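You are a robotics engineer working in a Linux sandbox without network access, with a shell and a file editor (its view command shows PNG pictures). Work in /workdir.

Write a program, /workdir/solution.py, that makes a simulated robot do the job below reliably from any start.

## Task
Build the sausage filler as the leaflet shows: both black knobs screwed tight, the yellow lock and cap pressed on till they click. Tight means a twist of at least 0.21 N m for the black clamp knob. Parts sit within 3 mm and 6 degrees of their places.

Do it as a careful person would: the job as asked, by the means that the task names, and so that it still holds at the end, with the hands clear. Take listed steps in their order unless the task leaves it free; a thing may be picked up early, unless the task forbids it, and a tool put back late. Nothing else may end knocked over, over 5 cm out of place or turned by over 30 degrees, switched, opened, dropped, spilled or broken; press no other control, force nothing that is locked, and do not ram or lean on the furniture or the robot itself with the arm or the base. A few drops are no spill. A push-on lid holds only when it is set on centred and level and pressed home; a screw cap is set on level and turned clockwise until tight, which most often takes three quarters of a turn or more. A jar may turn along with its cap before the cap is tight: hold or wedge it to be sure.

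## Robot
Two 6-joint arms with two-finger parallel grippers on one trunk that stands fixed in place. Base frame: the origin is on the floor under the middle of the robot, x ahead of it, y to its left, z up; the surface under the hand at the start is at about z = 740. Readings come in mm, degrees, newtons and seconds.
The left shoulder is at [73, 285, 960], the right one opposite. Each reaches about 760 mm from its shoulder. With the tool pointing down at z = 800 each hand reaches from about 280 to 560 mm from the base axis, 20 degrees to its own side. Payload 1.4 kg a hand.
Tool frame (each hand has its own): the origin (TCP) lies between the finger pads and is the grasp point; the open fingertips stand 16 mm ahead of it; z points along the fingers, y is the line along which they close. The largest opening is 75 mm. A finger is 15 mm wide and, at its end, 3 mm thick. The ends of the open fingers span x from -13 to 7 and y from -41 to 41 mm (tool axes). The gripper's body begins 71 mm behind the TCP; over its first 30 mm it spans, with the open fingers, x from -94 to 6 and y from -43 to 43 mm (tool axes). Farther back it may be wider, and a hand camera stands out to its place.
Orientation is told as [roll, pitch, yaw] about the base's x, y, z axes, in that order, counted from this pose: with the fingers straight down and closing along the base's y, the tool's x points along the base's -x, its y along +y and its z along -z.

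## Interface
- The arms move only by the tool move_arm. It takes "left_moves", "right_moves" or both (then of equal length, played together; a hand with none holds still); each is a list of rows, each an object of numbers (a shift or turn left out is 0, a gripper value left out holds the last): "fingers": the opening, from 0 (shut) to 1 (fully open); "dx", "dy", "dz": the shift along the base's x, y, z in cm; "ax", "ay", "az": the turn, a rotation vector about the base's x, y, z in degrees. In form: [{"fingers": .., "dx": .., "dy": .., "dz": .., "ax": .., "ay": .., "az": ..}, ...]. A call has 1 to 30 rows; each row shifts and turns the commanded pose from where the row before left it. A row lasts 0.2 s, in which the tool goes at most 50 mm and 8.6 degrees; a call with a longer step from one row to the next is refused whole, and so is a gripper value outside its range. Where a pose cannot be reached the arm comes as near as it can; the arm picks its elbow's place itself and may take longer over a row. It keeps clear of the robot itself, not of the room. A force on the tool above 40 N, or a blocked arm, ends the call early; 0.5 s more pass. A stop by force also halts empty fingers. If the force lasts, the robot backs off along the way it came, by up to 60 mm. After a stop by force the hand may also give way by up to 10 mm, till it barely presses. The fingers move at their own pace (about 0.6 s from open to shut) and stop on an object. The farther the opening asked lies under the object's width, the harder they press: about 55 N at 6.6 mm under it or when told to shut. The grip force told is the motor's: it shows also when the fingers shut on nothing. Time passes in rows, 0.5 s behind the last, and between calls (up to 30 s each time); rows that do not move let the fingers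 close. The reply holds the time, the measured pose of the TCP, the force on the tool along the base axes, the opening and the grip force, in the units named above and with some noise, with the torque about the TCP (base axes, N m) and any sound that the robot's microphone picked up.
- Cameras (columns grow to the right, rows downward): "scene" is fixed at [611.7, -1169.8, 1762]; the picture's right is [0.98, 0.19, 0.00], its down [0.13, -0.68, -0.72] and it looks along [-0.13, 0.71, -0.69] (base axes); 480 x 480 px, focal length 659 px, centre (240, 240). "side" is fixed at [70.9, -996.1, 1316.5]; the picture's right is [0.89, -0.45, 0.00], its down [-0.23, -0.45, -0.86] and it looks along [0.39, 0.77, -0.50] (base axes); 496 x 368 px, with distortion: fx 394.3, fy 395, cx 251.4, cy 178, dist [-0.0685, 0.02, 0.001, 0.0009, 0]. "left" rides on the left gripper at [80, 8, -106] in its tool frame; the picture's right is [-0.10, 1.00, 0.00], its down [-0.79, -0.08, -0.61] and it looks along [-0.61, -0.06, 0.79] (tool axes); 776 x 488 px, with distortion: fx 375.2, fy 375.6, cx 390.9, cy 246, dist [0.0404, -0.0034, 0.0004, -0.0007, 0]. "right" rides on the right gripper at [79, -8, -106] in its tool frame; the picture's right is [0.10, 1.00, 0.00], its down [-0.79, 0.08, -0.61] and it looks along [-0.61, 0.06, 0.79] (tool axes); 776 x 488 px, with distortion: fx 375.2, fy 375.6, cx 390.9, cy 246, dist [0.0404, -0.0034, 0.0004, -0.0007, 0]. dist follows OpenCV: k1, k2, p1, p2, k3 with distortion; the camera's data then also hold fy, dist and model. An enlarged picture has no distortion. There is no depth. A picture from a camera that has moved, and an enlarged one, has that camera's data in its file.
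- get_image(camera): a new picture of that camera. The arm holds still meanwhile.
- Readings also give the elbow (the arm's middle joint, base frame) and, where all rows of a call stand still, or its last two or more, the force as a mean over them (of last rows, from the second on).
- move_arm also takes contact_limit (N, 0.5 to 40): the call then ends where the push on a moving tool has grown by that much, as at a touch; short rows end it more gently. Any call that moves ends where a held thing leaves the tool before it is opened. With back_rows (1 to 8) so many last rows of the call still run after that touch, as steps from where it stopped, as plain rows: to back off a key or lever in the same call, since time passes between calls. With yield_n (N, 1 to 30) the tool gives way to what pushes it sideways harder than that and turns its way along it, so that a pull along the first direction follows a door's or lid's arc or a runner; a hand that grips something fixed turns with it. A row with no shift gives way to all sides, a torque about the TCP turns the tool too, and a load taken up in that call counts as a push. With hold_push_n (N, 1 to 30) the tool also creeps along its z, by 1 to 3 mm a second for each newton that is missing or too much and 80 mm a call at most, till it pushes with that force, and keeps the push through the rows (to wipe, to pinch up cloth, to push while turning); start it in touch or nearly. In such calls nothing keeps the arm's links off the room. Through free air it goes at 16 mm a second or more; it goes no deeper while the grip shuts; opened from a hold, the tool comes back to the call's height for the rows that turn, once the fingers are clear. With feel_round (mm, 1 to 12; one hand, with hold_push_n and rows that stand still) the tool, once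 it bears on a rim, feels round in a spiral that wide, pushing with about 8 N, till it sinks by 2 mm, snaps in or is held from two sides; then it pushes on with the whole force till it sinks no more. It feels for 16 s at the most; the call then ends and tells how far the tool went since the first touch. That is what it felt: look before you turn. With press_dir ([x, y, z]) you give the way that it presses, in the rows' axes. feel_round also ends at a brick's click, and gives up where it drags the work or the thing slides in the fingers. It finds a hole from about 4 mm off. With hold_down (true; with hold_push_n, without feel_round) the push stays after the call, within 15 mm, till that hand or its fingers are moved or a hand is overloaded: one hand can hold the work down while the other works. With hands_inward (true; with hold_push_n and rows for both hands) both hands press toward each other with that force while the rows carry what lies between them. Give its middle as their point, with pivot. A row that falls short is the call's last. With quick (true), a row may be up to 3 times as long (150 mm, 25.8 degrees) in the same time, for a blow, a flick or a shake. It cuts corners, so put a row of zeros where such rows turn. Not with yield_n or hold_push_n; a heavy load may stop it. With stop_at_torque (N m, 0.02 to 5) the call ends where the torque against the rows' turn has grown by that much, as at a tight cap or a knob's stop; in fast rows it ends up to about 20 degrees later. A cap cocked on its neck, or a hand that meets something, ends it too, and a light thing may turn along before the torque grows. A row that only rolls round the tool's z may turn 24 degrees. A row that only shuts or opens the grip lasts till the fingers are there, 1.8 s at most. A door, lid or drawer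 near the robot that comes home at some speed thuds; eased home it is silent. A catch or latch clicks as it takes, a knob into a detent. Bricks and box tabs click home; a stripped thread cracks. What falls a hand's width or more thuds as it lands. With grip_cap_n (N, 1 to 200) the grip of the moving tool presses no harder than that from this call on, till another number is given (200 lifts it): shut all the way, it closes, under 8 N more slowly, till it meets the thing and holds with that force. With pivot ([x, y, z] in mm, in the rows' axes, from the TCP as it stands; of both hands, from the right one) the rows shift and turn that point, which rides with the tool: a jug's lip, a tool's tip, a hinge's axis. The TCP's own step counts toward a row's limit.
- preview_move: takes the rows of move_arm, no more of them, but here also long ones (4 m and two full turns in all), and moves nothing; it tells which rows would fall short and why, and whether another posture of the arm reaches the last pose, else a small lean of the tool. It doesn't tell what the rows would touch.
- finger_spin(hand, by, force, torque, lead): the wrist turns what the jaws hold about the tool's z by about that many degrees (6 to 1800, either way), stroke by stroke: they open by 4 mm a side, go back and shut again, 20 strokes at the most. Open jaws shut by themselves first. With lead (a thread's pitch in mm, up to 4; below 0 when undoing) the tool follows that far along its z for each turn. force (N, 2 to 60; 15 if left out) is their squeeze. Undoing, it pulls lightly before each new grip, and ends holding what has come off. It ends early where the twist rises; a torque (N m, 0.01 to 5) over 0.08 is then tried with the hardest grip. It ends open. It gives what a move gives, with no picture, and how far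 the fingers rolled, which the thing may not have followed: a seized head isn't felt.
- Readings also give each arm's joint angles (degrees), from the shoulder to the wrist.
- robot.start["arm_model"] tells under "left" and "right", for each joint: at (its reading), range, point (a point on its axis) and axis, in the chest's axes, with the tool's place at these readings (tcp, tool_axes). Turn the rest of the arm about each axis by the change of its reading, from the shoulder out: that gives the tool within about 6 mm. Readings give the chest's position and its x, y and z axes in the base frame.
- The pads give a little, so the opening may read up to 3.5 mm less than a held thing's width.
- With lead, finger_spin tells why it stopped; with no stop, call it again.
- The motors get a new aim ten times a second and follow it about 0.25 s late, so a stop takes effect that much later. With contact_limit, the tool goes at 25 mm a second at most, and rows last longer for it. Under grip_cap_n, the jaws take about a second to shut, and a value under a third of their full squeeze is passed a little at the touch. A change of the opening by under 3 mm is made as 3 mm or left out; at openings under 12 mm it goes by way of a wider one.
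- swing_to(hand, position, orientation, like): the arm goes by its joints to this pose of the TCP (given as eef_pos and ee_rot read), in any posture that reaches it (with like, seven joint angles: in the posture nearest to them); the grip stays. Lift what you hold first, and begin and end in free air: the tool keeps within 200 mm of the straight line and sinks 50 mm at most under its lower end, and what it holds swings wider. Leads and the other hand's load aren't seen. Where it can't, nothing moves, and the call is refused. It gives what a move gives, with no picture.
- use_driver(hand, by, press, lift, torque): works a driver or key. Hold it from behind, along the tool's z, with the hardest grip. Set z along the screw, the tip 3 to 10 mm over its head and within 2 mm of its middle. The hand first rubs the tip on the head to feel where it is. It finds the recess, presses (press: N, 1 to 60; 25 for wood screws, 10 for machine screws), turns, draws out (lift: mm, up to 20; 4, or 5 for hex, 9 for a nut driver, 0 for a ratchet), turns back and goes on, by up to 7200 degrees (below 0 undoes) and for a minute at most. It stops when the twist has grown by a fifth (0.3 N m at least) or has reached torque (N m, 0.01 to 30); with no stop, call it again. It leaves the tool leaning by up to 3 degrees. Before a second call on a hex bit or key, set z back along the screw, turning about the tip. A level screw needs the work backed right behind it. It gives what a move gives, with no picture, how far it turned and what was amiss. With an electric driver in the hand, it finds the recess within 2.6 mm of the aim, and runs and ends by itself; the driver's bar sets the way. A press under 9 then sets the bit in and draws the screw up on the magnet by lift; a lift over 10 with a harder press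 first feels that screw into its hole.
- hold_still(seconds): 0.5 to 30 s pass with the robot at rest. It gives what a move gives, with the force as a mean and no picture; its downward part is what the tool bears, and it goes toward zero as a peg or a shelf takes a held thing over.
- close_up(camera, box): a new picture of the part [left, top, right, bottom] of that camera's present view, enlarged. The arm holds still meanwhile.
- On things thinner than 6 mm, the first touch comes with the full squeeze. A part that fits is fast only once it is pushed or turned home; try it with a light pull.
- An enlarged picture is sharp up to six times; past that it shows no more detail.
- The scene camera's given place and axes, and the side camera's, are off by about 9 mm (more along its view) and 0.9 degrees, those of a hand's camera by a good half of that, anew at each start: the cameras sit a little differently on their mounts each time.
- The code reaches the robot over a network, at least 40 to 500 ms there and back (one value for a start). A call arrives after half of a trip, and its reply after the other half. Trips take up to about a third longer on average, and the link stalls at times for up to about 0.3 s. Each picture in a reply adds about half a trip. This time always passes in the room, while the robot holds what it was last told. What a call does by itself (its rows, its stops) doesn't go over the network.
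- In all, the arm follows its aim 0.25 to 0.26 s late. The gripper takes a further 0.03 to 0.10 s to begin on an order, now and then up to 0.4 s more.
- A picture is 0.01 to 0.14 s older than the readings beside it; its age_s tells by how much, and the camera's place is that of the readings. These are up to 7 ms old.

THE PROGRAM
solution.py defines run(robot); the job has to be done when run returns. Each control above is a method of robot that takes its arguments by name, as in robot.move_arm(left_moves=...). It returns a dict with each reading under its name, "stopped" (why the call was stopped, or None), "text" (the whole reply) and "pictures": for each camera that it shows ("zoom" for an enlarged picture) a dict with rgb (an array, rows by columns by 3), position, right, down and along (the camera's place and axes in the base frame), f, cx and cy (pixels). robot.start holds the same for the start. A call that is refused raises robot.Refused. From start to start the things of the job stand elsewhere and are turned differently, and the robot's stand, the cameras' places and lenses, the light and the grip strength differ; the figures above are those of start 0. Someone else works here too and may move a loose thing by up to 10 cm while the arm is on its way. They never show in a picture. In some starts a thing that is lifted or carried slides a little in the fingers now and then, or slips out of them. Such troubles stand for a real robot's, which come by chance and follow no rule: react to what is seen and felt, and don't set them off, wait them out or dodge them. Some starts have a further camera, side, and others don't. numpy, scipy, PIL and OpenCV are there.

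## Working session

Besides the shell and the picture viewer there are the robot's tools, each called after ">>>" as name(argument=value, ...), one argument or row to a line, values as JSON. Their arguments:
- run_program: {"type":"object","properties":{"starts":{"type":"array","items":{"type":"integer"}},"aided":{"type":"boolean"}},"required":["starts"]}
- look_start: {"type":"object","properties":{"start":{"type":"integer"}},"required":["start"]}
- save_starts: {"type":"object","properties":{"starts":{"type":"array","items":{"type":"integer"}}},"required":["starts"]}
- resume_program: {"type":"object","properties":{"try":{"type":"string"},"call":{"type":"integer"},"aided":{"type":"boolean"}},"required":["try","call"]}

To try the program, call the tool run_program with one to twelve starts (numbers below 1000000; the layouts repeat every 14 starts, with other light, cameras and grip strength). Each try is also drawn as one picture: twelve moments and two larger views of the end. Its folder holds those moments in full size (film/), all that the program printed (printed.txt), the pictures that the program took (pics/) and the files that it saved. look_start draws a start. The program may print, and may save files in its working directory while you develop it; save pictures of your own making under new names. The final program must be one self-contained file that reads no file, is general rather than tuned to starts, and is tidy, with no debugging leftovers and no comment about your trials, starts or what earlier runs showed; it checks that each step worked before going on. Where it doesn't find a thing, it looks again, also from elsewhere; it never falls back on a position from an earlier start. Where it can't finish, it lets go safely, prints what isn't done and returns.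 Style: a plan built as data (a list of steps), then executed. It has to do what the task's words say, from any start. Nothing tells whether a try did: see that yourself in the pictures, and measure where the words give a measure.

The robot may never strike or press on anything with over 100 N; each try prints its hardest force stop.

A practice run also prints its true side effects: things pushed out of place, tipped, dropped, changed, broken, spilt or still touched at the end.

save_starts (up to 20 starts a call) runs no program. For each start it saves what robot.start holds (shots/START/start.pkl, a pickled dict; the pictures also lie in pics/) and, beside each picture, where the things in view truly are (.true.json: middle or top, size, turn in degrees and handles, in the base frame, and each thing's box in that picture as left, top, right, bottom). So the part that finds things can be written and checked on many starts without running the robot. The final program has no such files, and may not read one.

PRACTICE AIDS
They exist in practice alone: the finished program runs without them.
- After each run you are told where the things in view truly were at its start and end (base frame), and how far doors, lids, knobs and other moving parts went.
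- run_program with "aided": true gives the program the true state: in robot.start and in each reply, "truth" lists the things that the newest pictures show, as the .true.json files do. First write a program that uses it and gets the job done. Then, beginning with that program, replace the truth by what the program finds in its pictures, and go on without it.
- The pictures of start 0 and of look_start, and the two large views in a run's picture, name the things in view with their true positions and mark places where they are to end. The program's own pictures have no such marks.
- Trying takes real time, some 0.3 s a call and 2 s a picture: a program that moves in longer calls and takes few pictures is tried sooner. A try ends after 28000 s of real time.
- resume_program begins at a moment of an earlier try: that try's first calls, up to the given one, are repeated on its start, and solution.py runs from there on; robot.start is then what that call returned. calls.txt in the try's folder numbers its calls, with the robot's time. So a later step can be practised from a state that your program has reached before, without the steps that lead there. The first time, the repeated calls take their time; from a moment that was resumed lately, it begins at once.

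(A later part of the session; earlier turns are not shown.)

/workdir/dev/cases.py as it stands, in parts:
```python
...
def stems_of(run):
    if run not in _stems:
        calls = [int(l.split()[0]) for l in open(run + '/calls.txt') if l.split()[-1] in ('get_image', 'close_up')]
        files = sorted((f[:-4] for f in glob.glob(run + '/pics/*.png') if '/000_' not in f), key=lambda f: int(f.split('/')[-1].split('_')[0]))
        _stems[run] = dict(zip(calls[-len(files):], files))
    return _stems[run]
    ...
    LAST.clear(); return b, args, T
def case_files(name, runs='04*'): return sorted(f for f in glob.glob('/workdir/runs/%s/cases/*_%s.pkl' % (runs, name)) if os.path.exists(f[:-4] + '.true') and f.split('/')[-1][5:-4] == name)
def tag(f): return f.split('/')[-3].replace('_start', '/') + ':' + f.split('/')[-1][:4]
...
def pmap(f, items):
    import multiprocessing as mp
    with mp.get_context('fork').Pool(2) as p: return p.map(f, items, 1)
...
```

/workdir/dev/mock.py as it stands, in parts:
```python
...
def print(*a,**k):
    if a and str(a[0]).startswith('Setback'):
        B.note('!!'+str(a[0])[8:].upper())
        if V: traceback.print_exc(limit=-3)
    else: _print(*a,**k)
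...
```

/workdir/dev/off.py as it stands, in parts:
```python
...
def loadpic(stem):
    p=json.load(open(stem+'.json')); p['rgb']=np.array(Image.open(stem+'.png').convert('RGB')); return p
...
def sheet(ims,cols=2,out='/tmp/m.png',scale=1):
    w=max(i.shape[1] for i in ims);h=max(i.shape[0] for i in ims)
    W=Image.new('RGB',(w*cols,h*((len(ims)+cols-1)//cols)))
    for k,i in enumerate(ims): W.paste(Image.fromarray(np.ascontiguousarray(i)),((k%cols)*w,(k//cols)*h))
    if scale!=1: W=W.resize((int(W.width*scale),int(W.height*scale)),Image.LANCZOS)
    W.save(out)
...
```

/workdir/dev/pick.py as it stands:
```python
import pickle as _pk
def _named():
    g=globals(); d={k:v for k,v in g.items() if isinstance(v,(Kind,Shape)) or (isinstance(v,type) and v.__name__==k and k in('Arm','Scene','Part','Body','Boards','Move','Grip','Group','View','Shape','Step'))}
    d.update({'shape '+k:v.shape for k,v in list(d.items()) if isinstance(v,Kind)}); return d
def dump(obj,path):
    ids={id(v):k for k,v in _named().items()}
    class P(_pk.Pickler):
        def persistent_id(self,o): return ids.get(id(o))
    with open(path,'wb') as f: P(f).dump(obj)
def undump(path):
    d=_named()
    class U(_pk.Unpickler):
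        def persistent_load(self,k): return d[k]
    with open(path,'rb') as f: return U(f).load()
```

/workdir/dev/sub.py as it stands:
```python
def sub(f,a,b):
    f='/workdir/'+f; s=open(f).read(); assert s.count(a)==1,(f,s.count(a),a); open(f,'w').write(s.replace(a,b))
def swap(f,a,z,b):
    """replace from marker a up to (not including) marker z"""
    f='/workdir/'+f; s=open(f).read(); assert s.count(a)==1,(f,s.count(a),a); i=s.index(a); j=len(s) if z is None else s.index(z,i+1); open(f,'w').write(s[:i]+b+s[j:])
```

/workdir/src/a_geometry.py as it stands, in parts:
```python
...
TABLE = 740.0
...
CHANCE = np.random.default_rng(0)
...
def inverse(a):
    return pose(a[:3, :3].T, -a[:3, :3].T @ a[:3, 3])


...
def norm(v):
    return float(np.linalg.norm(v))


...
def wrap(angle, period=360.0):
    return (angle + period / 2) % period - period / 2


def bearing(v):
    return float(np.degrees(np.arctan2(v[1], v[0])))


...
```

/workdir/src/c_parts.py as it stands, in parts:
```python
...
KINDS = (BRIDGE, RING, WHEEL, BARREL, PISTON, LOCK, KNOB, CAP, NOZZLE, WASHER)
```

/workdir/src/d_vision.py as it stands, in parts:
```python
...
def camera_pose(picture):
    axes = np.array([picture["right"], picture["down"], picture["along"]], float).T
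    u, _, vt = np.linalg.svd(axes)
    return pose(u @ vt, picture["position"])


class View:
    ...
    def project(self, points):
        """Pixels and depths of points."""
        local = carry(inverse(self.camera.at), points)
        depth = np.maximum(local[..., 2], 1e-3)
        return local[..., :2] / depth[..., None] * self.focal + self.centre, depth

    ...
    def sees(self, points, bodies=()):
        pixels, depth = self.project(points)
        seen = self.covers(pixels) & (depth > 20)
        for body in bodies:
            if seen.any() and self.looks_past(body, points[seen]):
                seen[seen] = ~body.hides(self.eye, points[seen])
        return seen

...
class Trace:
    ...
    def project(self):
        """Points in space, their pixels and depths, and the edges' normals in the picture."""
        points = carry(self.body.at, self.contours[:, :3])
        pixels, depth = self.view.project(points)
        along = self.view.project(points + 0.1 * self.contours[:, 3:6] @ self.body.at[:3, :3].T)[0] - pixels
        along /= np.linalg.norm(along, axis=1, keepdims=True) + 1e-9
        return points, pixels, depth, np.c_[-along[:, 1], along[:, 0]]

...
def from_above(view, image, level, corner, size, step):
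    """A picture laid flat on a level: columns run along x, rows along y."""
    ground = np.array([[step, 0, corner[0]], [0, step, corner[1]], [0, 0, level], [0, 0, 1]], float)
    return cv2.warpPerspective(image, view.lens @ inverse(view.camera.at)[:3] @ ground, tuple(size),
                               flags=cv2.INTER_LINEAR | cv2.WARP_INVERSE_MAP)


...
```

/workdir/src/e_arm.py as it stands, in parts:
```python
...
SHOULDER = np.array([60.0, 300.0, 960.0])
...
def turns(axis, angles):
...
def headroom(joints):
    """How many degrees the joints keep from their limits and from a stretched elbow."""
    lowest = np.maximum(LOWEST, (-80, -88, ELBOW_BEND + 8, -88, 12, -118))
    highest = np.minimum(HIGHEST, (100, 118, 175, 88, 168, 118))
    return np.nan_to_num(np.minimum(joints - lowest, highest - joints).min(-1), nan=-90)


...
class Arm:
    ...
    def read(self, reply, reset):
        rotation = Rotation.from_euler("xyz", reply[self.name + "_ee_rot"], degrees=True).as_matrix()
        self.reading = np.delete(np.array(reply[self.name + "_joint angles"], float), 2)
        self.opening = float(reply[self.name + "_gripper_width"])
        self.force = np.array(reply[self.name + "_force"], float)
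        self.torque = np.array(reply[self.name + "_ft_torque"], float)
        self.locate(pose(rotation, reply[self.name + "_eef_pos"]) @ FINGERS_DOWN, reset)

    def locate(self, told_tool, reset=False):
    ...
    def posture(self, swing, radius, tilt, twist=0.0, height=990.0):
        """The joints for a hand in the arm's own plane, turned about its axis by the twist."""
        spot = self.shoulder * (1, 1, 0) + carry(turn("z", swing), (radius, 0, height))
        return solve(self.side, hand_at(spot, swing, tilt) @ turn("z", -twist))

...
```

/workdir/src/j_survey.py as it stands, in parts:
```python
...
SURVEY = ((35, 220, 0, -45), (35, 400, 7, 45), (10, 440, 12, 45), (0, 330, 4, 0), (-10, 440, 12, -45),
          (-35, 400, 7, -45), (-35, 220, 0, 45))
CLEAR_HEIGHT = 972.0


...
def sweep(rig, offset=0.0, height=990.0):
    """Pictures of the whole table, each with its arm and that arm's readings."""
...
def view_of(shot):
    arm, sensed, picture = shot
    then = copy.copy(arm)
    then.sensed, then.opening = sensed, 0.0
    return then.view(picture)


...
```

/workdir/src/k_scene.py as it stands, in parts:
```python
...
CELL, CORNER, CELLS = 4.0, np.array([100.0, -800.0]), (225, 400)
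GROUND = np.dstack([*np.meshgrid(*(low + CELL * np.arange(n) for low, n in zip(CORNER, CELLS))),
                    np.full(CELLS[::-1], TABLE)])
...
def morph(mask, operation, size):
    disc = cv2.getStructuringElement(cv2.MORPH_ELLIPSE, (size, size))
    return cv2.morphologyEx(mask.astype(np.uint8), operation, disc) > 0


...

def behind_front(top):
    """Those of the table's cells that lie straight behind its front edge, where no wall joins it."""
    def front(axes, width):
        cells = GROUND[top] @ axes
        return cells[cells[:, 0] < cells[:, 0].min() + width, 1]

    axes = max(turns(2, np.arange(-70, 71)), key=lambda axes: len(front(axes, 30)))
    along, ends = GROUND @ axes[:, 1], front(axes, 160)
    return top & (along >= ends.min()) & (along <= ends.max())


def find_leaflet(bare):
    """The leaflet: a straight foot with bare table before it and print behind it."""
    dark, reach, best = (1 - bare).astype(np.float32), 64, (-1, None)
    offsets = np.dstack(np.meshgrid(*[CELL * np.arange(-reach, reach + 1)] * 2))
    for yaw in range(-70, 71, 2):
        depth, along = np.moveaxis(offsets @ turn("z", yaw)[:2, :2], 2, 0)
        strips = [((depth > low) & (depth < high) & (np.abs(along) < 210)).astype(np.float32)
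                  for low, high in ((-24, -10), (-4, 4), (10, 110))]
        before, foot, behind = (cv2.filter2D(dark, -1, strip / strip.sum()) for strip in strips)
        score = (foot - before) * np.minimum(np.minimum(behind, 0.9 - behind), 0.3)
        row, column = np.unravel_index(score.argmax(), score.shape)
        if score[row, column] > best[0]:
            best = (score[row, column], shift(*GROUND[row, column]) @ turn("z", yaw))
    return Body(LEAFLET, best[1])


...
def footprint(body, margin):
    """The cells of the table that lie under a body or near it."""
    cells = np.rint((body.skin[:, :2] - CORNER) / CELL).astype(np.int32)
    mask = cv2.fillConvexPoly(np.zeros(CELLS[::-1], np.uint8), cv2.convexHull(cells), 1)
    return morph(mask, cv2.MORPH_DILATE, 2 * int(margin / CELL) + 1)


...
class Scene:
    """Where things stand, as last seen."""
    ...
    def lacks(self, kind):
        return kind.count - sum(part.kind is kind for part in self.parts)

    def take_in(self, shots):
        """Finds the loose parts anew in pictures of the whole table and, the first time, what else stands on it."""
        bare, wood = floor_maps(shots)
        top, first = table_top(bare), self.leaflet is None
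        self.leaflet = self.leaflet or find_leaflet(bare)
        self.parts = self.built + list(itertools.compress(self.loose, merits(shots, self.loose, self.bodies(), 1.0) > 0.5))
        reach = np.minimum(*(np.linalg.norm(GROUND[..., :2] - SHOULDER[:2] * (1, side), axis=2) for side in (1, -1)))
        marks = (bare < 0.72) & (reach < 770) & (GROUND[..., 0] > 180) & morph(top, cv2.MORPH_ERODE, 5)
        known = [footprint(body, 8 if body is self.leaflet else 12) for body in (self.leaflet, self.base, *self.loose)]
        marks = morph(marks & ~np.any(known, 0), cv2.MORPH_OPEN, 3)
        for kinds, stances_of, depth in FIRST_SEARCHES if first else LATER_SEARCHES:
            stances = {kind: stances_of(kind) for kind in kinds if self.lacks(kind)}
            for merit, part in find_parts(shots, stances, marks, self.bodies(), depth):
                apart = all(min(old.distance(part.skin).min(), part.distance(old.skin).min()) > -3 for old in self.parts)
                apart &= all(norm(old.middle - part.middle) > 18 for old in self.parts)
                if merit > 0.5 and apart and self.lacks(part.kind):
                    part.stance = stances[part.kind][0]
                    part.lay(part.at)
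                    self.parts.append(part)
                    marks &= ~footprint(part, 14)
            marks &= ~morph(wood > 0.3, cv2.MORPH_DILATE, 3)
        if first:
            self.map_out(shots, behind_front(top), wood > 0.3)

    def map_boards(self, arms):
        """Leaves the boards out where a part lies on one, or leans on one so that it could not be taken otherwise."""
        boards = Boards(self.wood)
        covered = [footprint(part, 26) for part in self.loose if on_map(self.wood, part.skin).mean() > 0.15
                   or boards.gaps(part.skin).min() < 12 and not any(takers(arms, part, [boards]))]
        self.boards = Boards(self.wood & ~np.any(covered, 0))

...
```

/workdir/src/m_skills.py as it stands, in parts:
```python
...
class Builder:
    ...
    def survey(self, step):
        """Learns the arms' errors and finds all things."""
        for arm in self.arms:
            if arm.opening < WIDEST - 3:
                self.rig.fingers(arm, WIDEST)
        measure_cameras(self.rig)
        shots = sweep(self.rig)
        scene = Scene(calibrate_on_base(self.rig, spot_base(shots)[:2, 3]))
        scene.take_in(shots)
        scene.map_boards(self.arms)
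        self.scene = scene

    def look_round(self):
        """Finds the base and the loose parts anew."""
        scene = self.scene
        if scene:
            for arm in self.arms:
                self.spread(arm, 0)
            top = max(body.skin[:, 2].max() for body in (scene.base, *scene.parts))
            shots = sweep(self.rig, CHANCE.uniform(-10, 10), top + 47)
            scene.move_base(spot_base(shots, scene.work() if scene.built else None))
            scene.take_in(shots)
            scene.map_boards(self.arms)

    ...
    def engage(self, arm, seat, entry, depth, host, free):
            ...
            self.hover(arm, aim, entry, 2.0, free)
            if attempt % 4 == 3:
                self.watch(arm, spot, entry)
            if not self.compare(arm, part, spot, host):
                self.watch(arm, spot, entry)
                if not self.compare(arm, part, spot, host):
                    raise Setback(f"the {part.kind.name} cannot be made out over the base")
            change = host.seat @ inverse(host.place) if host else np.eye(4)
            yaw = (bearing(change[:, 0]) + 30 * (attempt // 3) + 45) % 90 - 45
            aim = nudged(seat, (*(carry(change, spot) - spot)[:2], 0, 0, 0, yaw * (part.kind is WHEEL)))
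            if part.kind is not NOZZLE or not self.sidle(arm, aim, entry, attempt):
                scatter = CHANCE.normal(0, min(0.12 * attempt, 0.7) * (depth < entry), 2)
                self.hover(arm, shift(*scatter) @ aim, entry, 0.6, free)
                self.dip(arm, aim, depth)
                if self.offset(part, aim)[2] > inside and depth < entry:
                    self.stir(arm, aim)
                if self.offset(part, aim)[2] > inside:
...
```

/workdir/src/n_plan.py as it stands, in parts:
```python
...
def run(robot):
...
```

```bash
cd /workdir; export OMP_NUM_THREADS=1 OPENBLAS_NUM_THREADS=1; python3 - <<'EOF'
exec(open('/workdir/dev/sub.py').read())
sub('src/m_skills.py', 'yaw = (bearing(change[:, 0]) + 30 * (attempt // 3) + 45) % 90 - 45', 'yaw = wrap(bearing(change[:, 0]) + 30 * (attempt // 3), 90)')
EOF
cat > dev/surv.py <<'EOF'
# surv.py runs... : redo the first take_in of these runs; mosaics to /tmp/m.png
exec(open('/workdir/dev/cases.py').read())
def one(run):
    f = sorted(glob.glob('runs/%s/state_*.pkl' % run), key=lambda f: int(f.split('_')[-1][:-4]))[0]
    D = undump(f); arms, S0 = D['arms'], D['rest']['scene']
    st = stems_of('/workdir/runs/' + run); pics = [loadpic(s) for c, s in list(st.items())[6:20]]; shots = []
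    for k, p in enumerate(pics):
        arm = arms[k % 2]; arm.aim = arm.reading; arm.push = 0 * arm.aim; arm.locate(camera_pose(p) @ inverse(arm.told_mount), True); shots.append((arm, arm.sensed, p))
    S = Scene(S0.base.at); S.take_in(shots); t0 = time.process_time(); S.map_boards(arms); t0 = time.process_time() - t0
    tot, seen = np.zeros((*CELLS[::-1], 3)), np.zeros(CELLS[::-1])
    for v in map(view_of, shots):
        w = (v.project(GROUND)[1] > 50) * (300 / np.linalg.norm(GROUND - v.eye, axis=2)) ** 6 * from_above(v, v.clear.astype(np.float32), TABLE, CORNER, CELLS, CELL)
        tot += w[..., None] * from_above(v, np.exp(v.tone) - 25, TABLE, CORNER, CELLS, CELL); seen += w
    im = np.clip(tot / (seen[..., None] + 1e-9), 0, 255).astype(np.uint8)
    for m, c in ((S.room > 0, (0, 255, 0)),):
        cv2.drawContours(im, cv2.findContours(m.astype(np.uint8), cv2.RETR_LIST, cv2.CHAIN_APPROX_NONE)[0], -1, c, 1)
    im = np.ascontiguousarray(im.transpose(1, 0, 2)[::-1, ::-1]); cv2.putText(im, run[-7:], (3, 14), 0, .5, (255, 0, 0))
    cov = [p.kind.name for p in S.loose if (footprint(p, 20) & S.wood & (S.boards.away > 0)).any()]
    return im, '%s lacks %s covered %s %.1f' % (run, [k.name for k in KINDS if S.lacks(k)], cov, t0)
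R = pmap(one, sys.argv[1:])
for r in R: print(r[1])
sheet([r[0] for r in R], 4, scale=1.0)
EOF
rm -f /tmp/m.png; time python3 dev/surv.py $(ls runs | grep 048_) 046_start42 046_start48 046_start50 $(ls runs | grep '_start\(33\|47\|19\)$' | tail -1)
```

```text
048_start57 lacks [] covered [] 0.0
048_start58 lacks [] covered [] 0.0
048_start59 lacks [] covered [] 0.0
048_start60 lacks [] covered [] 0.0
048_start61 lacks ['washer'] covered [] 0.0
048_start62 lacks ['piston'] covered ['washer'] 0.2
048_start63 lacks [] covered [] 0.0
048_start65 lacks [] covered [] 0.0
048_start66 lacks [] covered [] 0.0
048_start67 lacks [] covered [] 0.0
048_start68 lacks [] covered [] 0.0
048_start69 lacks [] covered [] 0.0
046_start42 lacks [] covered [] 0.0
046_start48 lacks ['piston'] covered ['washer'] 0.0
046_start50 lacks [] covered [] 0.0
043_start33 lacks ['washer'] covered [] 0.0
real	3m53.390s
user	7m5.599s
sys	0m1.291s
```

View /tmp/m.png

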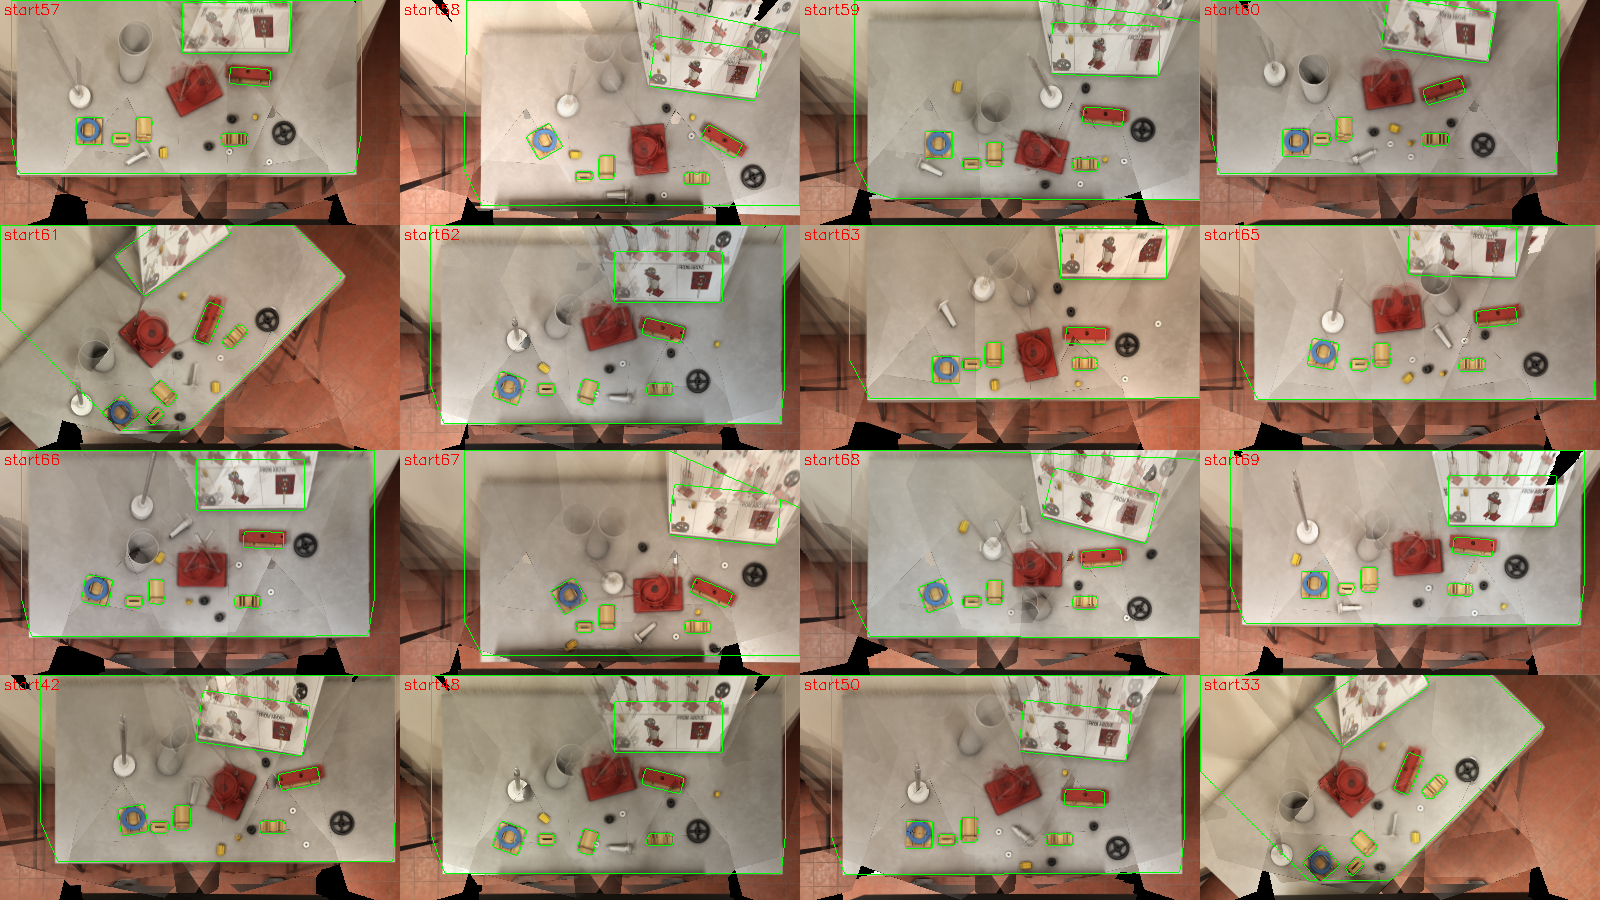

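```bash
cd /workdir; export OMP_NUM_THREADS=1 OPENBLAS_NUM_THREADS=1; python3 - <<'EOF'
exec(open('/workdir/dev/sub.py').read())
swap('src/k_scene.py', 'def behind_front(top):', 'def find_leaflet', '''def behind_front(top, bare):
    """Those of the table's cells that lie straight behind its front edge, where no wall joins it."""
    def front(axes, width):
        cells = plain @ axes
        return cells[cells[:, 0] < cells[:, 0].min() + width, 1]

    plain = GROUND[top & morph(bare > 0.6, cv2.MORPH_OPEN, 7)]
    axes = max(turns(2, np.arange(-70, 71)), key=lambda axes: len(front(axes, 60)))
    along, ends = GROUND @ axes[:, 1], front(axes, 190)
    return top & (along >= ends.min()) & (along <= ends.max())


''')
sub('src/k_scene.py', 'behind_front(top), wood', 'behind_front(top, bare), wood')
EOF
awk '$1>=165 && $1<=232' runs/048_start62/log.txt | grep -v "! swing_to" | cut -c1-220 | head -60; rm -f /tmp/m.png; python3 /tmp/w1.py 048_start62 '[(545,330,760),(545,330,860)]' >/dev/null
```

```text
 165  368.3    compare right nozzle [  -0.  -101.6   34. ] -> True sup 0.89/1013 0.79/290 true [  -0.1 -101.8   33. ] relerr [-0.2  0.2  0.6] base [ 1.  -3.4 -0.4  0.2] tilt 91.3/1 yaw -0.3/0
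 165  368.3   inspect right nozzle . -> True hue 0.81/80 0.85/80 0.80/49 0.88/49
 165  368.3 #### checkpoint before step 4 cpu 66
 165  368.3 do fit_part yellow lock
 165  368.3  fit_part fit_part yellow lock
 165  368.3   left_at_work fit_part yellow lock
 165  368.3   bring fit_part yellow lock
 165  368.3    fetch fit_part yellow lock
 165  368.3     uncover Kind(name='yellow lock', shape=<<run_path>.Shape object at 0
 165  368.3     park yellow lock step=fit_part yellow lock
 165  368.3      take yellow lock Move(left tilt 10->10 cost 2.0 rough)
 168  377.3       drive right [-40.   -5.1  97.4  81.7  90.5 -25. ] -> True q [-40.  -5.  97.  82.  91. -25.] F [ 5. -2.  3.]
 170  382.2       drive left [ 11.9  29.2 111.4  34.9  99.4  63.8] -> True q [ 11.  29. 112.  35.  99.  64.] F [-2. -0.  3.]
 171  382.2       sight left yellow lock 16 -> True sup 0.90/129 err [ 0.7  2.9 -2.2] on base est [110.2 312.8   4.1] true [107.2 307.2   6. ] tilt 90.0/90 yaw -128.0/-128.0
 172  384.7       glide left [422.3 220.5 771. ] -> True miss [-1.  -0.3  0.9  0.1  0.1 -0.2] F [1. 1. 3.]
 173  384.7       sight left yellow lock 5 -> True sup 0.96/130 err [-0.   2.1 -2.3] on base est [109.3 312.3   4. ] true [107.2 307.2   6. ] tilt 90.0/90 yaw -128.1/-128.0
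 173  384.7       grasp left yellow lock . 40.00
 174  386.4        settle left [421.6 219.6 770.9] [0. 0. 0.] 2.00 2 -> None miss [ 0.8  0.2  0.7  0.4 -0.4 -0.1] F [-2. -0.  1.]
 175  388.6        glide left [421.6 219.6 754.9] 6 -> True miss [-0.3 -0.9 -4.6 -0.1 -0.4 -0.1] F [-1.  2.  8.]
 178  392.9        settle left [421.6 219.6 754.9] [0. 0. 0.] 2.20 3 -> None miss [-0.  -0.1 -4.1  0.2 -0.4 -0. ] F [-3.  2. 11.]
 181  396.5        sight_held left 6 -> True sup 0.94/87 open 25.9 err [ 0.3  2.7 -1.2] tilt 89.5
 181  396.5      =take -> True opening 25.9
 181  396.5      lay_down Move(left tilt 10->10 cost 2.0 rough) [ 2.8 11.2  6.5]
 183  402.5       drive left [ 11.1  31.6 107.6  30.6  90.9   2.7] -> True q [ 11.  32. 108.  30.  91.   3.] F [-4. -0.  2.]
 185  406.7        glide left [437.6 235.  760.2] free=False -> True miss [ 0.  0.  0. -0.  0.  0.] F [-0. -1.  5.]
 187  410.4       let_go left . 40.00 -> None 
 188  410.4       sight left yellow lock 16 -> True sup 0.92/130 err [ 1.3  2.1 -0.7] on base est [130.  318.5   5.7] true [126.7 313.9   6. ] tilt 90.0/90 yaw 171.4/172.0
 188  410.4     take yellow lock Move(left tilt 26->64 cost 5.1)
 190  416.5       ! move_arm {} the left forearm leant on something, up to 15 N / stopped in row 21 (left hand): the arm was blocked; the commanded pose is now the measured one
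 190  416.5  !!!! Setback: the left hand was stopped on its way. drive < travel < take < fetch < bring < fit_part < do
 190  416.5  back_out
 198  431.0   drive left [-40.   -5.1  97.4  81.7  90.5 -25. ] -> True q [-40.  -5.  97.  83.  90. -27.] F [4. 3. 4.]
 198  431.0  look_round
 222  466.1  =look_round -> None base err [ 1.5  1.9  0.   0.   0.  -0.1] at [ 428.8 -103.4] yaw 20 lacks []
 222  466.1  fit_part fit_part yellow lock
 222  466.1   left_at_work fit_part yellow lock
 222  466.1   bring fit_part yellow lock
 222  466.1    fetch fit_part yellow lock
 222  466.1     uncover Kind(name='yellow lock', shape=<<run_path>.Shape object at 0
 222  466.1     park piston .
 222  466.1      take piston Move(left tilt 18->18 cost 1.6)
 225  479.3       drive left [-2.4 32.7 78.3 51.2 94.3 11.9] -> True q [-3. 33. 79. 51. 94. 12.] F [-7.  0.  0.]
 227  479.3        sight_square left piston -> None sup 0.82/103 yaw 47.1 true 47.0
 227  479.3       sight left piston 16 -> True sup 0.82/103 err [ 5.9  5.3 -0.9] on base est [249.1 374.3  88.1] true [244.7 372.   89. ] tilt 0.0/0 yaw -42.9/-133.0
 227  479.3      =take -> False opening 56.3
 227  479.3      take piston Move(left tilt 18->18 cost 1.7)
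 229  484.9       drive left [ -3.8  34.1  76.   52.4  85.3 -16. ] -> True q [ -4.  34.  76.  53.  85. -16.] F [-8. -1. -1.]
 231  484.9        sight_square left piston -> None sup 0.58/103 yaw 46.7 true 47.0
 231  484.9       sight left piston 16 -> True sup 0.58/103 err [ 5.4  3.3 -0.7] on base est [248.  372.6  88.3] true [244.7 372.   89. ] tilt 0.0/0 yaw -43.3/-133.0
 232  488.1       glide left [531.1 332.3 886.2] -> True miss [-0.9 -1.  -0.2  0.1  0.4 -0.1] F [-0.  1.  4.]
```

View /tmp/m.png

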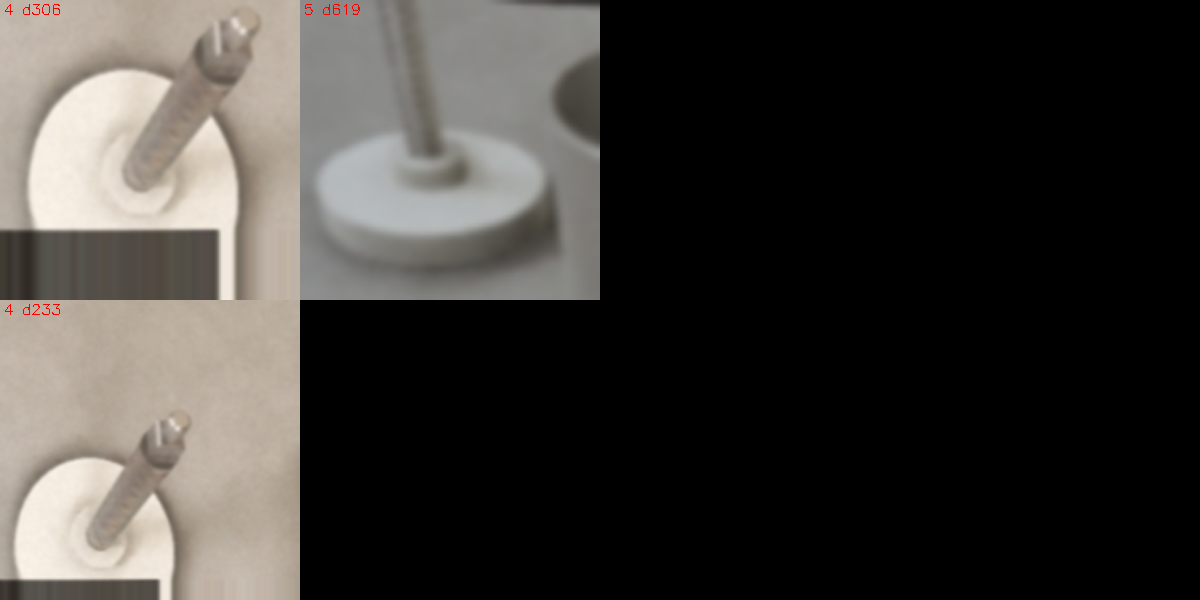

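```bash
cd /workdir; export OMP_NUM_THREADS=1 OPENBLAS_NUM_THREADS=1; cat > /tmp/cov.py <<'EOF'
exec(open('/workdir/dev/cases.py').read())
run = '048_start62'
D = undump('runs/%s/state_55.pkl' % run); arms = D['arms']
pic = loadpic(list(stems_of('/workdir/runs/' + run).values())[8])
G = GROUND[::4, ::4]
reach = np.minimum(*(np.linalg.norm(G[..., :2] - SHOULDER[:2] * (1, side), axis=2) for side in (1, -1)))
area = (reach < 720) & (G[..., 0] > 200) & (G[..., 0] < 780) & (np.abs(G[..., 1]) < 620)
@functools.lru_cache(None)
def cover(post):
    out = []
    for arm in arms:
        q = arm.posture(*post)
        if headroom(q) < 3: return None
        v = view_of((arm, q, pic))
        share = np.mean([v.sees((G + (dx, dy, 8)).reshape(-1, 3)) for dx in (-30, 0, 30) for dy in (-30, 0, 30)], 0).reshape(G.shape[:2])
        out.append(share ** 2 * (300 / np.linalg.norm(G - v.eye, axis=2)) ** 2)
    return np.sum(out, 0)
def total(posts): return np.sum([cover(p) for p in posts], 0)
T = total(SURVEY)
def img(T):
    im = cv2.applyColorMap(np.clip(T / 3 * 255, 0, 255).astype(np.uint8), cv2.COLORMAP_JET)[..., ::-1] * area[..., None]
    return cv2.resize(np.ascontiguousarray(im.transpose(1, 0, 2)[::-1, ::-1]).astype(np.uint8), None, fx=6, fy=6, interpolation=cv2.INTER_NEAREST)
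ims = [img(T)]; posts = list(SURVEY)
def score(T): return (1 / (T[area] + 0.1) ** 2).mean()
print(score(T), np.percentile(T[area], (1, 5, 20, 50)))
C = [p for p in itertools.product((-45, -25, -18, 0, 18, 25, 45), (230, 300, 370, 440), (0, 6, 12), (-70, -45, -20, 0, 20, 45, 70)) if cover(p) is not None]
for k in range(2):
    R = sorted((score(T + cover(p)), p) for p in C); print(R[:6]); T = T + cover(R[0][1]); ims.append(img(T)); print(np.percentile(T[area], (1, 5, 20, 50)))
sheet(ims, 2)
EOF
rm -f /tmp/m.png; time python3 /tmp/cov.py
```

```text
0.5209341725310901 [0.6 0.7 1.1 1.5]
[(np.float64(0.3659568506253404), (25, 230, 12, 0)), (np.float64(0.3661218708607566), (0, 370, 6, 70)), (np.float64(0.3661252799700458), (0, 300, 12, 70)), (np.float64(0.3666272991680382), (0, 230, 12, 45)), (np.float64(0.36772779694871144), (0, 300, 6, 45)), (np.float64(0.36816702813865104), (0, 370, 0, 70))]
[0.7 0.9 1.3 1.8]
[(np.float64(0.27483400590626844), (0, 230, 12, -45)), (np.float64(0.27676336797249074), (-45, 230, 12, 45)), (np.float64(0.2768250491138298), (0, 300, 6, -45)), (np.float64(0.2772550685245715), (0, 300, 12, -70)), (np.float64(0.2773858842857895), (18, 230, 12, -70)), (np.float64(0.2778574819819924), (18, 440, 12, -45))]
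[0.8 1.  1.6 2.1]
real	0m34.060s
user	0m32.566s
sys	0m1.429s
```

View /tmp/m.png

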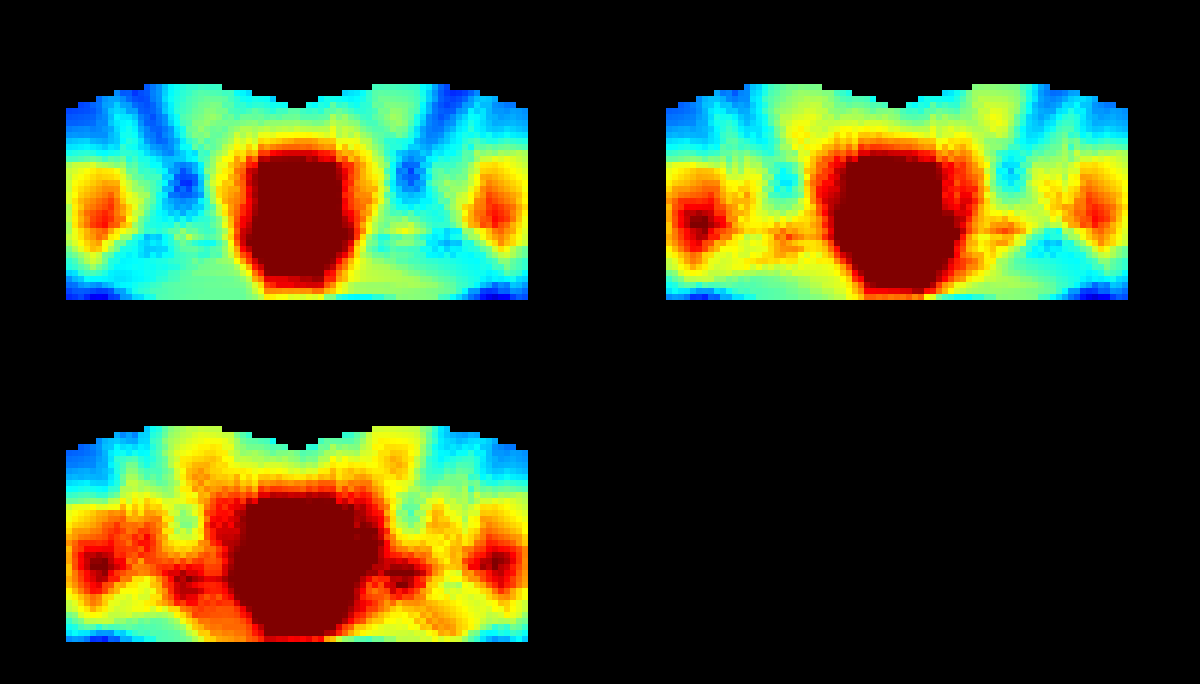

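```bash
cd /workdir; python3 - <<'EOF'
exec(open('/workdir/dev/sub.py').read())
sub('src/m_skills.py', '''        scene.map_boards(self.arms)
        self.scene = scene
''', '''        scene.map_boards(self.arms)
        self.scene = scene
        for _ in range(2):
            if any(map(scene.lacks, KINDS)):
                self.look_round()
''')
sub('src/m_skills.py', 'sweep(self.rig, CHANCE.uniform(-10, 10), top + 47)', 'sweep(self.rig, next(SWEEP_OFFSETS), top + 47)')
sub('src/j_survey.py', 'CLEAR_HEIGHT = 972.0\n', 'SWEEP_OFFSETS = itertools.cycle((9, -9, 2, 6, -5))\nCLEAR_HEIGHT = 972.0\n')
EOF
awk '$1>=88 && $1<=112' runs/048_start59/log.txt | grep -v "! swing_to" | cut -c1-230 | head -40; echo; awk '$1>=316 && $1<=345' runs/048_start63/log.txt | grep -v "! swing_to" | cut -c1-230 | head -40; echo; grep -n 'MOVED\|! move_arm {} \|leant' runs/048_start69/log.txt | cut -c1-200 | head -30
```

```text
  88  226.5     let_go right . 40.00 -> None 
  89  226.5     sight right black knob 16 -> True sup 0.95/128 err [-0.8 -0.4  2.7] on base est [-136.3 -162.8   10.7] true [-134.9 -159.7    8. ] tilt 0.0/0 yaw 53.7/-98.0
  89  226.5   pull left . Draw(rod=np.float64(-1.0), poses=array([[[   0.1,    1. ,   
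  92  234.5    drive right [-40.   -5.1  97.4  81.7  90.5 -25. ] -> True q [-40.  -5.  98.  82.  90. -25.] F [ 1.  1. -3.]
  94  242.3    drive left [ 42.8  34.2 127.7 -45.8  89.3  -0. ] -> True q [ 43.  34. 128. -46.  89.   0.] F [1. 0. 3.]
  95  246.1    glide left [456.5 -76.2 822.4] 8 -> True miss [ 0.9  1.  -2.6  0.5  0.4 -0. ] F [-5.  5.  3.]
  97  250.2     MOVED sausage filler base [454.0, -143.0, 841.0] [430.0, -163.0, 842.0]
  97  250.2    glide left [432.3 -96.8 822.4] 7 free=False force=[-6.1 -5.2  0. ] -> True miss [24.   9.6 -3.5 -0.3 -0.6  0.6] F [-1. 14.  2.]
  98  252.5    glide left [ 408.1 -117.4  822.4] 7 free=False force=[-1.4 -1.2  0. ] -> True miss [ -4.  -13.7  -2.4  -0.5  -0.4  -3.5] F [-11.  21.  10.]
  99  255.7     MOVED sausage filler base [430.0, -163.0, 842.0] [423.0, -177.0, 842.0]
  99  255.7    glide left [ 383.9 -138.   822.4] 7 free=False force=[-3.7 -3.1  0. ] -> True miss [-12.9 -16.4  -2.1   0.1  -0.1  -6.8] F [-3. 23.  7.]
 100  257.4     MOVED sausage filler base [423.0, -177.0, 842.0] [400.0, -195.0, 842.0]
 100  257.4     ! move_arm {} stopped in row 5 (left hand): the force on the tool passed its limit at 40 N (the readings are from after the stop); the commanded pose is now the measured one
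 100  257.4    glide left [ 359.8 -158.6  822.4] 7 free=False force=[-7.6 -6.5  0. ] -> False miss [ -0.4 -10.2  -1.2   0.6  -0.3  -6.3] F [-6.  4.  2.]
 101  258.9    glide left [ 360.2 -148.4  823.6] free=False -> True miss [-6.  -4.4 -0.5 -0.1  0.2 -1.2] F [-4. -1. -1.]
 103  263.8    glide left [337.9 -96.6 823.7] 8 -> True miss [-12.6  -9.2  -0.2   0.4  -0.4  -3.2] F [ 4. -5. -4.]
 106  271.5     drive left [ 53.1  -0.9 105.4  41.7  87.5  23. ] -> True q [ 53.  -1. 103.  44.  88.  23.] F [ 3. -5.  2.]
 107  271.5    overlook left -> None base err [ 2.  -2.7  0.   0.   0.  -0.1]
 107  271.5   =pull -> None base err [ 2.  -2.7  0.   0.   0.  -0.1]
 107  271.5 #### checkpoint before step 2 cpu 51
 107  271.5 do clear_bench None
 107  271.5  clear_bench clear_bench None
 107  271.5 #### checkpoint before step 3 cpu 51
 107  271.5 do fit_part nozzle
 107  271.5  fit_part fit_part nozzle
 107  271.5   left_at_work fit_part nozzle
 107  271.5   bring fit_part nozzle
 107  271.5    fetch fit_part nozzle
 107  271.5     uncover Kind(name='nozzle', shape=<<run_path>.Shape object at 0x7fcd
 107  271.5     take nozzle Move(right tilt 41->34 cost 5.0)
 110  285.1      drive left [-40.   -5.1  97.4  81.7  90.5 -25. ] -> True q [-40.  -5.  97.  82.  90. -25.] F [ 1. -1. -3.]

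 316  672.1       drive right [-40.   -5.1  97.4  81.7  90.5 -25. ] -> True q [-40.  -3.  97.  82.  90. -25.] F [-1.  2. -4.]
 318  678.4       drive left [ 18.4  74.1  39.6 -11.3  93.4   1. ] -> True q [ 18.  74.  40. -12.  93.   1.] F [-14.   5.   2.]
 320  678.4        sight_square left piston -> None sup 0.73/88 yaw 11.6 true 11.0
 320  678.4       sight left piston 16 -> True sup 0.73/88 err [1.6 5.7 0.8] on base est [-214.7 -291.1   87.4] true [-219.7 -286.2   89. ] tilt 0.0/0 yaw -78.4/-169.0
 320  678.4      =take -> False opening 56.4
 320  678.4      take piston Move(left tilt 70->70 cost 10.2)
 322  683.1       drive left [17.6 71.2 38.   1.2 89.1 -0.1] -> True q [17. 70. 39.  0. 89. -0.] F [-5.  1. -3.]
 324  683.1        sight_square left piston -> None sup 0.80/93 yaw 11.9 true 11.0
 324  683.1       sight left piston 16 -> True sup 0.80/93 err [3.1 5.1 0.5] on base est [-216.4 -291.1   87.1] true [-219.7 -286.2   89. ] tilt 0.0/0 yaw -78.1/-169.0
 325  686.9       glide left [741.2  69.4 881.5] -> True miss [ 0.6 -1.1  3.1 -0.1 -0.4 -0.1] F [-4.  3.  3.]
 327  686.9        sight_square left piston -> None sup 0.81/91 yaw 11.9 true 11.0
 327  686.9       sight left piston 5 -> True sup 0.81/91 err [2.1 5.3 1.3] on base est [-215.4 -290.8   88. ] true [-219.7 -286.2   89. ] tilt 0.0/0 yaw -78.1/-169.0
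 327  686.9       grasp left piston . 40.00
 329  692.0        settle left [740.2  69.6 882.4] [0. 0. 0.] 2.00 2 -> None miss [ 1.4  0.4  5.5 -0.  -0.8 -0. ] F [13. -3. -2.]
 330  694.3        glide left [740.2  69.6 866.4] 6 -> True miss [ 0.6  0.1 -1.2 -0.  -0.  -0.1] F [ 0. -0.  3.]
 333  698.9        settle left [740.2  69.6 866.4] [0. 0. 0.] 2.20 3 -> None miss [ 0.3  0.7  2.8 -0.   0.4  0.1] F [-5.  2.  3.]
 336  703.2        sight_held left 6 -> True sup 0.72/51 open 12.2 err [-1.3  7.  11.1] tilt 10.9
 336  703.2      =take -> True opening 12.2
 336  703.2      lay_down Move(left tilt 70->70 cost 10.2) [  2.7   4.7 125.3]
 338  711.2       drive left [-16.3   0.4 156.2 -46.2  88.6  -0.5] -> True q [-16.   1. 156. -45.  88.  -1.] F [ 6.  0. -4.]
 340  717.2        glide left [415.7 399.2 864.9] free=False -> True miss [ 0.4 -0.7  0.4 -0.1  0.2 -0. ] F [ 0. -1.  7.]
 342  721.6       let_go left . 40.00 -> None 
 343  721.6       sight left piston 16 -> False sup 0.45/59 err [-21.4   3.9   0.2] on base est [ 234.1 -437.2   89.7] true [ 209.  -443.8   89. ] tilt 0.0/0 yaw -45.1/-136.0
 343  721.6  !!!! Setback: the piston is not where it was laid. lay_down < park < fetch < bring < fit_part < do
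 343  721.6  back_out

48:  96  218.7     MOVED sausage filler base [562.0, -69.0, 841.0] [538.0, -78.0, 841.0]
50:  97  221.9     MOVED sausage filler base [538.0, -78.0, 841.0] [510.0, -85.0, 841.0]
52:  98  225.3     MOVED sausage filler base [510.0, -85.0, 841.0] [478.0, -88.0, 841.0]
54:  99  228.7     MOVED sausage filler base [478.0, -88.0, 841.0] [440.0, -89.0, 841.0]
208: 245  532.1    ! move_arm {} heard: snap
894:1057 2086.1    ! move_arm {} heard: snap
```

```bash
cd /workdir; ls runs/048_start69/film; python3 - <<'EOF'
from PIL import Image
import glob
fs=sorted(glob.glob('/workdir/runs/048_start69/film/*'))
print(Image.open(fs[0]).size)
EOF
grep -n '####\|  take \|park \|lay_down' runs/048_start69/log.txt | cut -c1-110 | head -70
```

```text
00_0s.png
01_60s.png
02_103s.png
03_210s.png
04_337s.png
05_524s.png
06_719s.png
07_988s.png
08_1227s.png
09_1512s.png
10_1772s.png
11_2096s.png
(640, 400)
3:  55  108.9 #### checkpoint before step 1 cpu 32
6:  55  108.9   park black knob .
7:  55  108.9    take black knob Move(right tilt 10->10 cost 1.2)
19:  67  157.4    lay_down Move(right tilt 10->10 cost 1.2) [-3.2  0.  19.8]
25:  74  172.9   park washer .
26:  74  172.9    take washer Move(right tilt 10->10 cost 1.2)
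38:  84  190.5    lay_down Move(right tilt 10->10 cost 1.2) [-2.   0.  16.8]
78: 124  287.3 #### checkpoint before step 2 cpu 54
81: 124  287.3 #### checkpoint before step 3 cpu 54
88: 124  287.3     take nozzle Move(right tilt 33->26 cost 5.6)
135: 174  388.1 #### checkpoint before step 4 cpu 63
142: 174  388.1     park yellow lock step=fit_part yellow lock
143: 174  388.1      take yellow lock Move(left tilt 18->18 cost 2.7 rough)
157: 186  414.1      lay_down Move(left tilt 18->18 cost 2.7 rough) [ 3.9 11.5  6.5]
163: 193  427.7     take yellow lock Move(left tilt 26->64 cost 4.9)
198: 233  503.6 #### checkpoint before step 5 cpu 78
212: 247  536.1 #### checkpoint before step 6 cpu 79
219: 247  536.1     take blue ring Move(left tilt 34->34 cost 2.9)
270: 305  634.8 #### checkpoint before step 7 cpu 96
277: 305  634.8     take barrel Move(left tilt 34->34 cost 3.7)
315: 349  707.4 #### checkpoint before step 8 cpu 107
322: 349  707.4     take piston Move(left tilt 47->47 cost 5.1)
332: 358  727.1     take piston Move(left tilt 41->41 cost 4.9)
380: 411  810.9 #### checkpoint before step 9 cpu 123
387: 411  810.9     take red bridge Move(right tilt 34->34 cost 5.5)
468: 495  943.5 #### checkpoint before step 10 cpu 145
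475: 495  943.5     take washer Move(right tilt 26->26 cost 2.3)
515: 533 1009.5 #### checkpoint before step 11 cpu 153
522: 533 1009.5     take washer Move(right tilt 10->10 cost 1.4)
561: 568 1067.4 #### checkpoint before step 12 cpu 164
568: 568 1067.4     take black knob Move(right tilt 26->26 cost 2.3)
606: 608 1132.8 #### checkpoint before step 13 cpu 173
683: 785 1512.2 #### checkpoint before step 14 cpu 175
690: 785 1512.2     take black knob Move(right tilt 18->18 cost 1.3)
726: 817 1559.2 #### checkpoint before step 15 cpu 188
780: 960 1916.4 #### checkpoint before step 16 cpu 190
787: 960 1916.4     take hand wheel Move(right tilt 18->18 cost 2.3)
839:1014 2009.7 #### checkpoint before step 17 cpu 208
846:1014 2009.7     take yellow cap Move(right tilt 26->26 cost 1.7)
883:1048 2066.1 #### checkpoint before step 18 cpu 221
898:1059 2090.5 #### checkpoint before step 19 cpu 221
902:1061 2095.7 #### checkpoint before step 20 cpu 221
```

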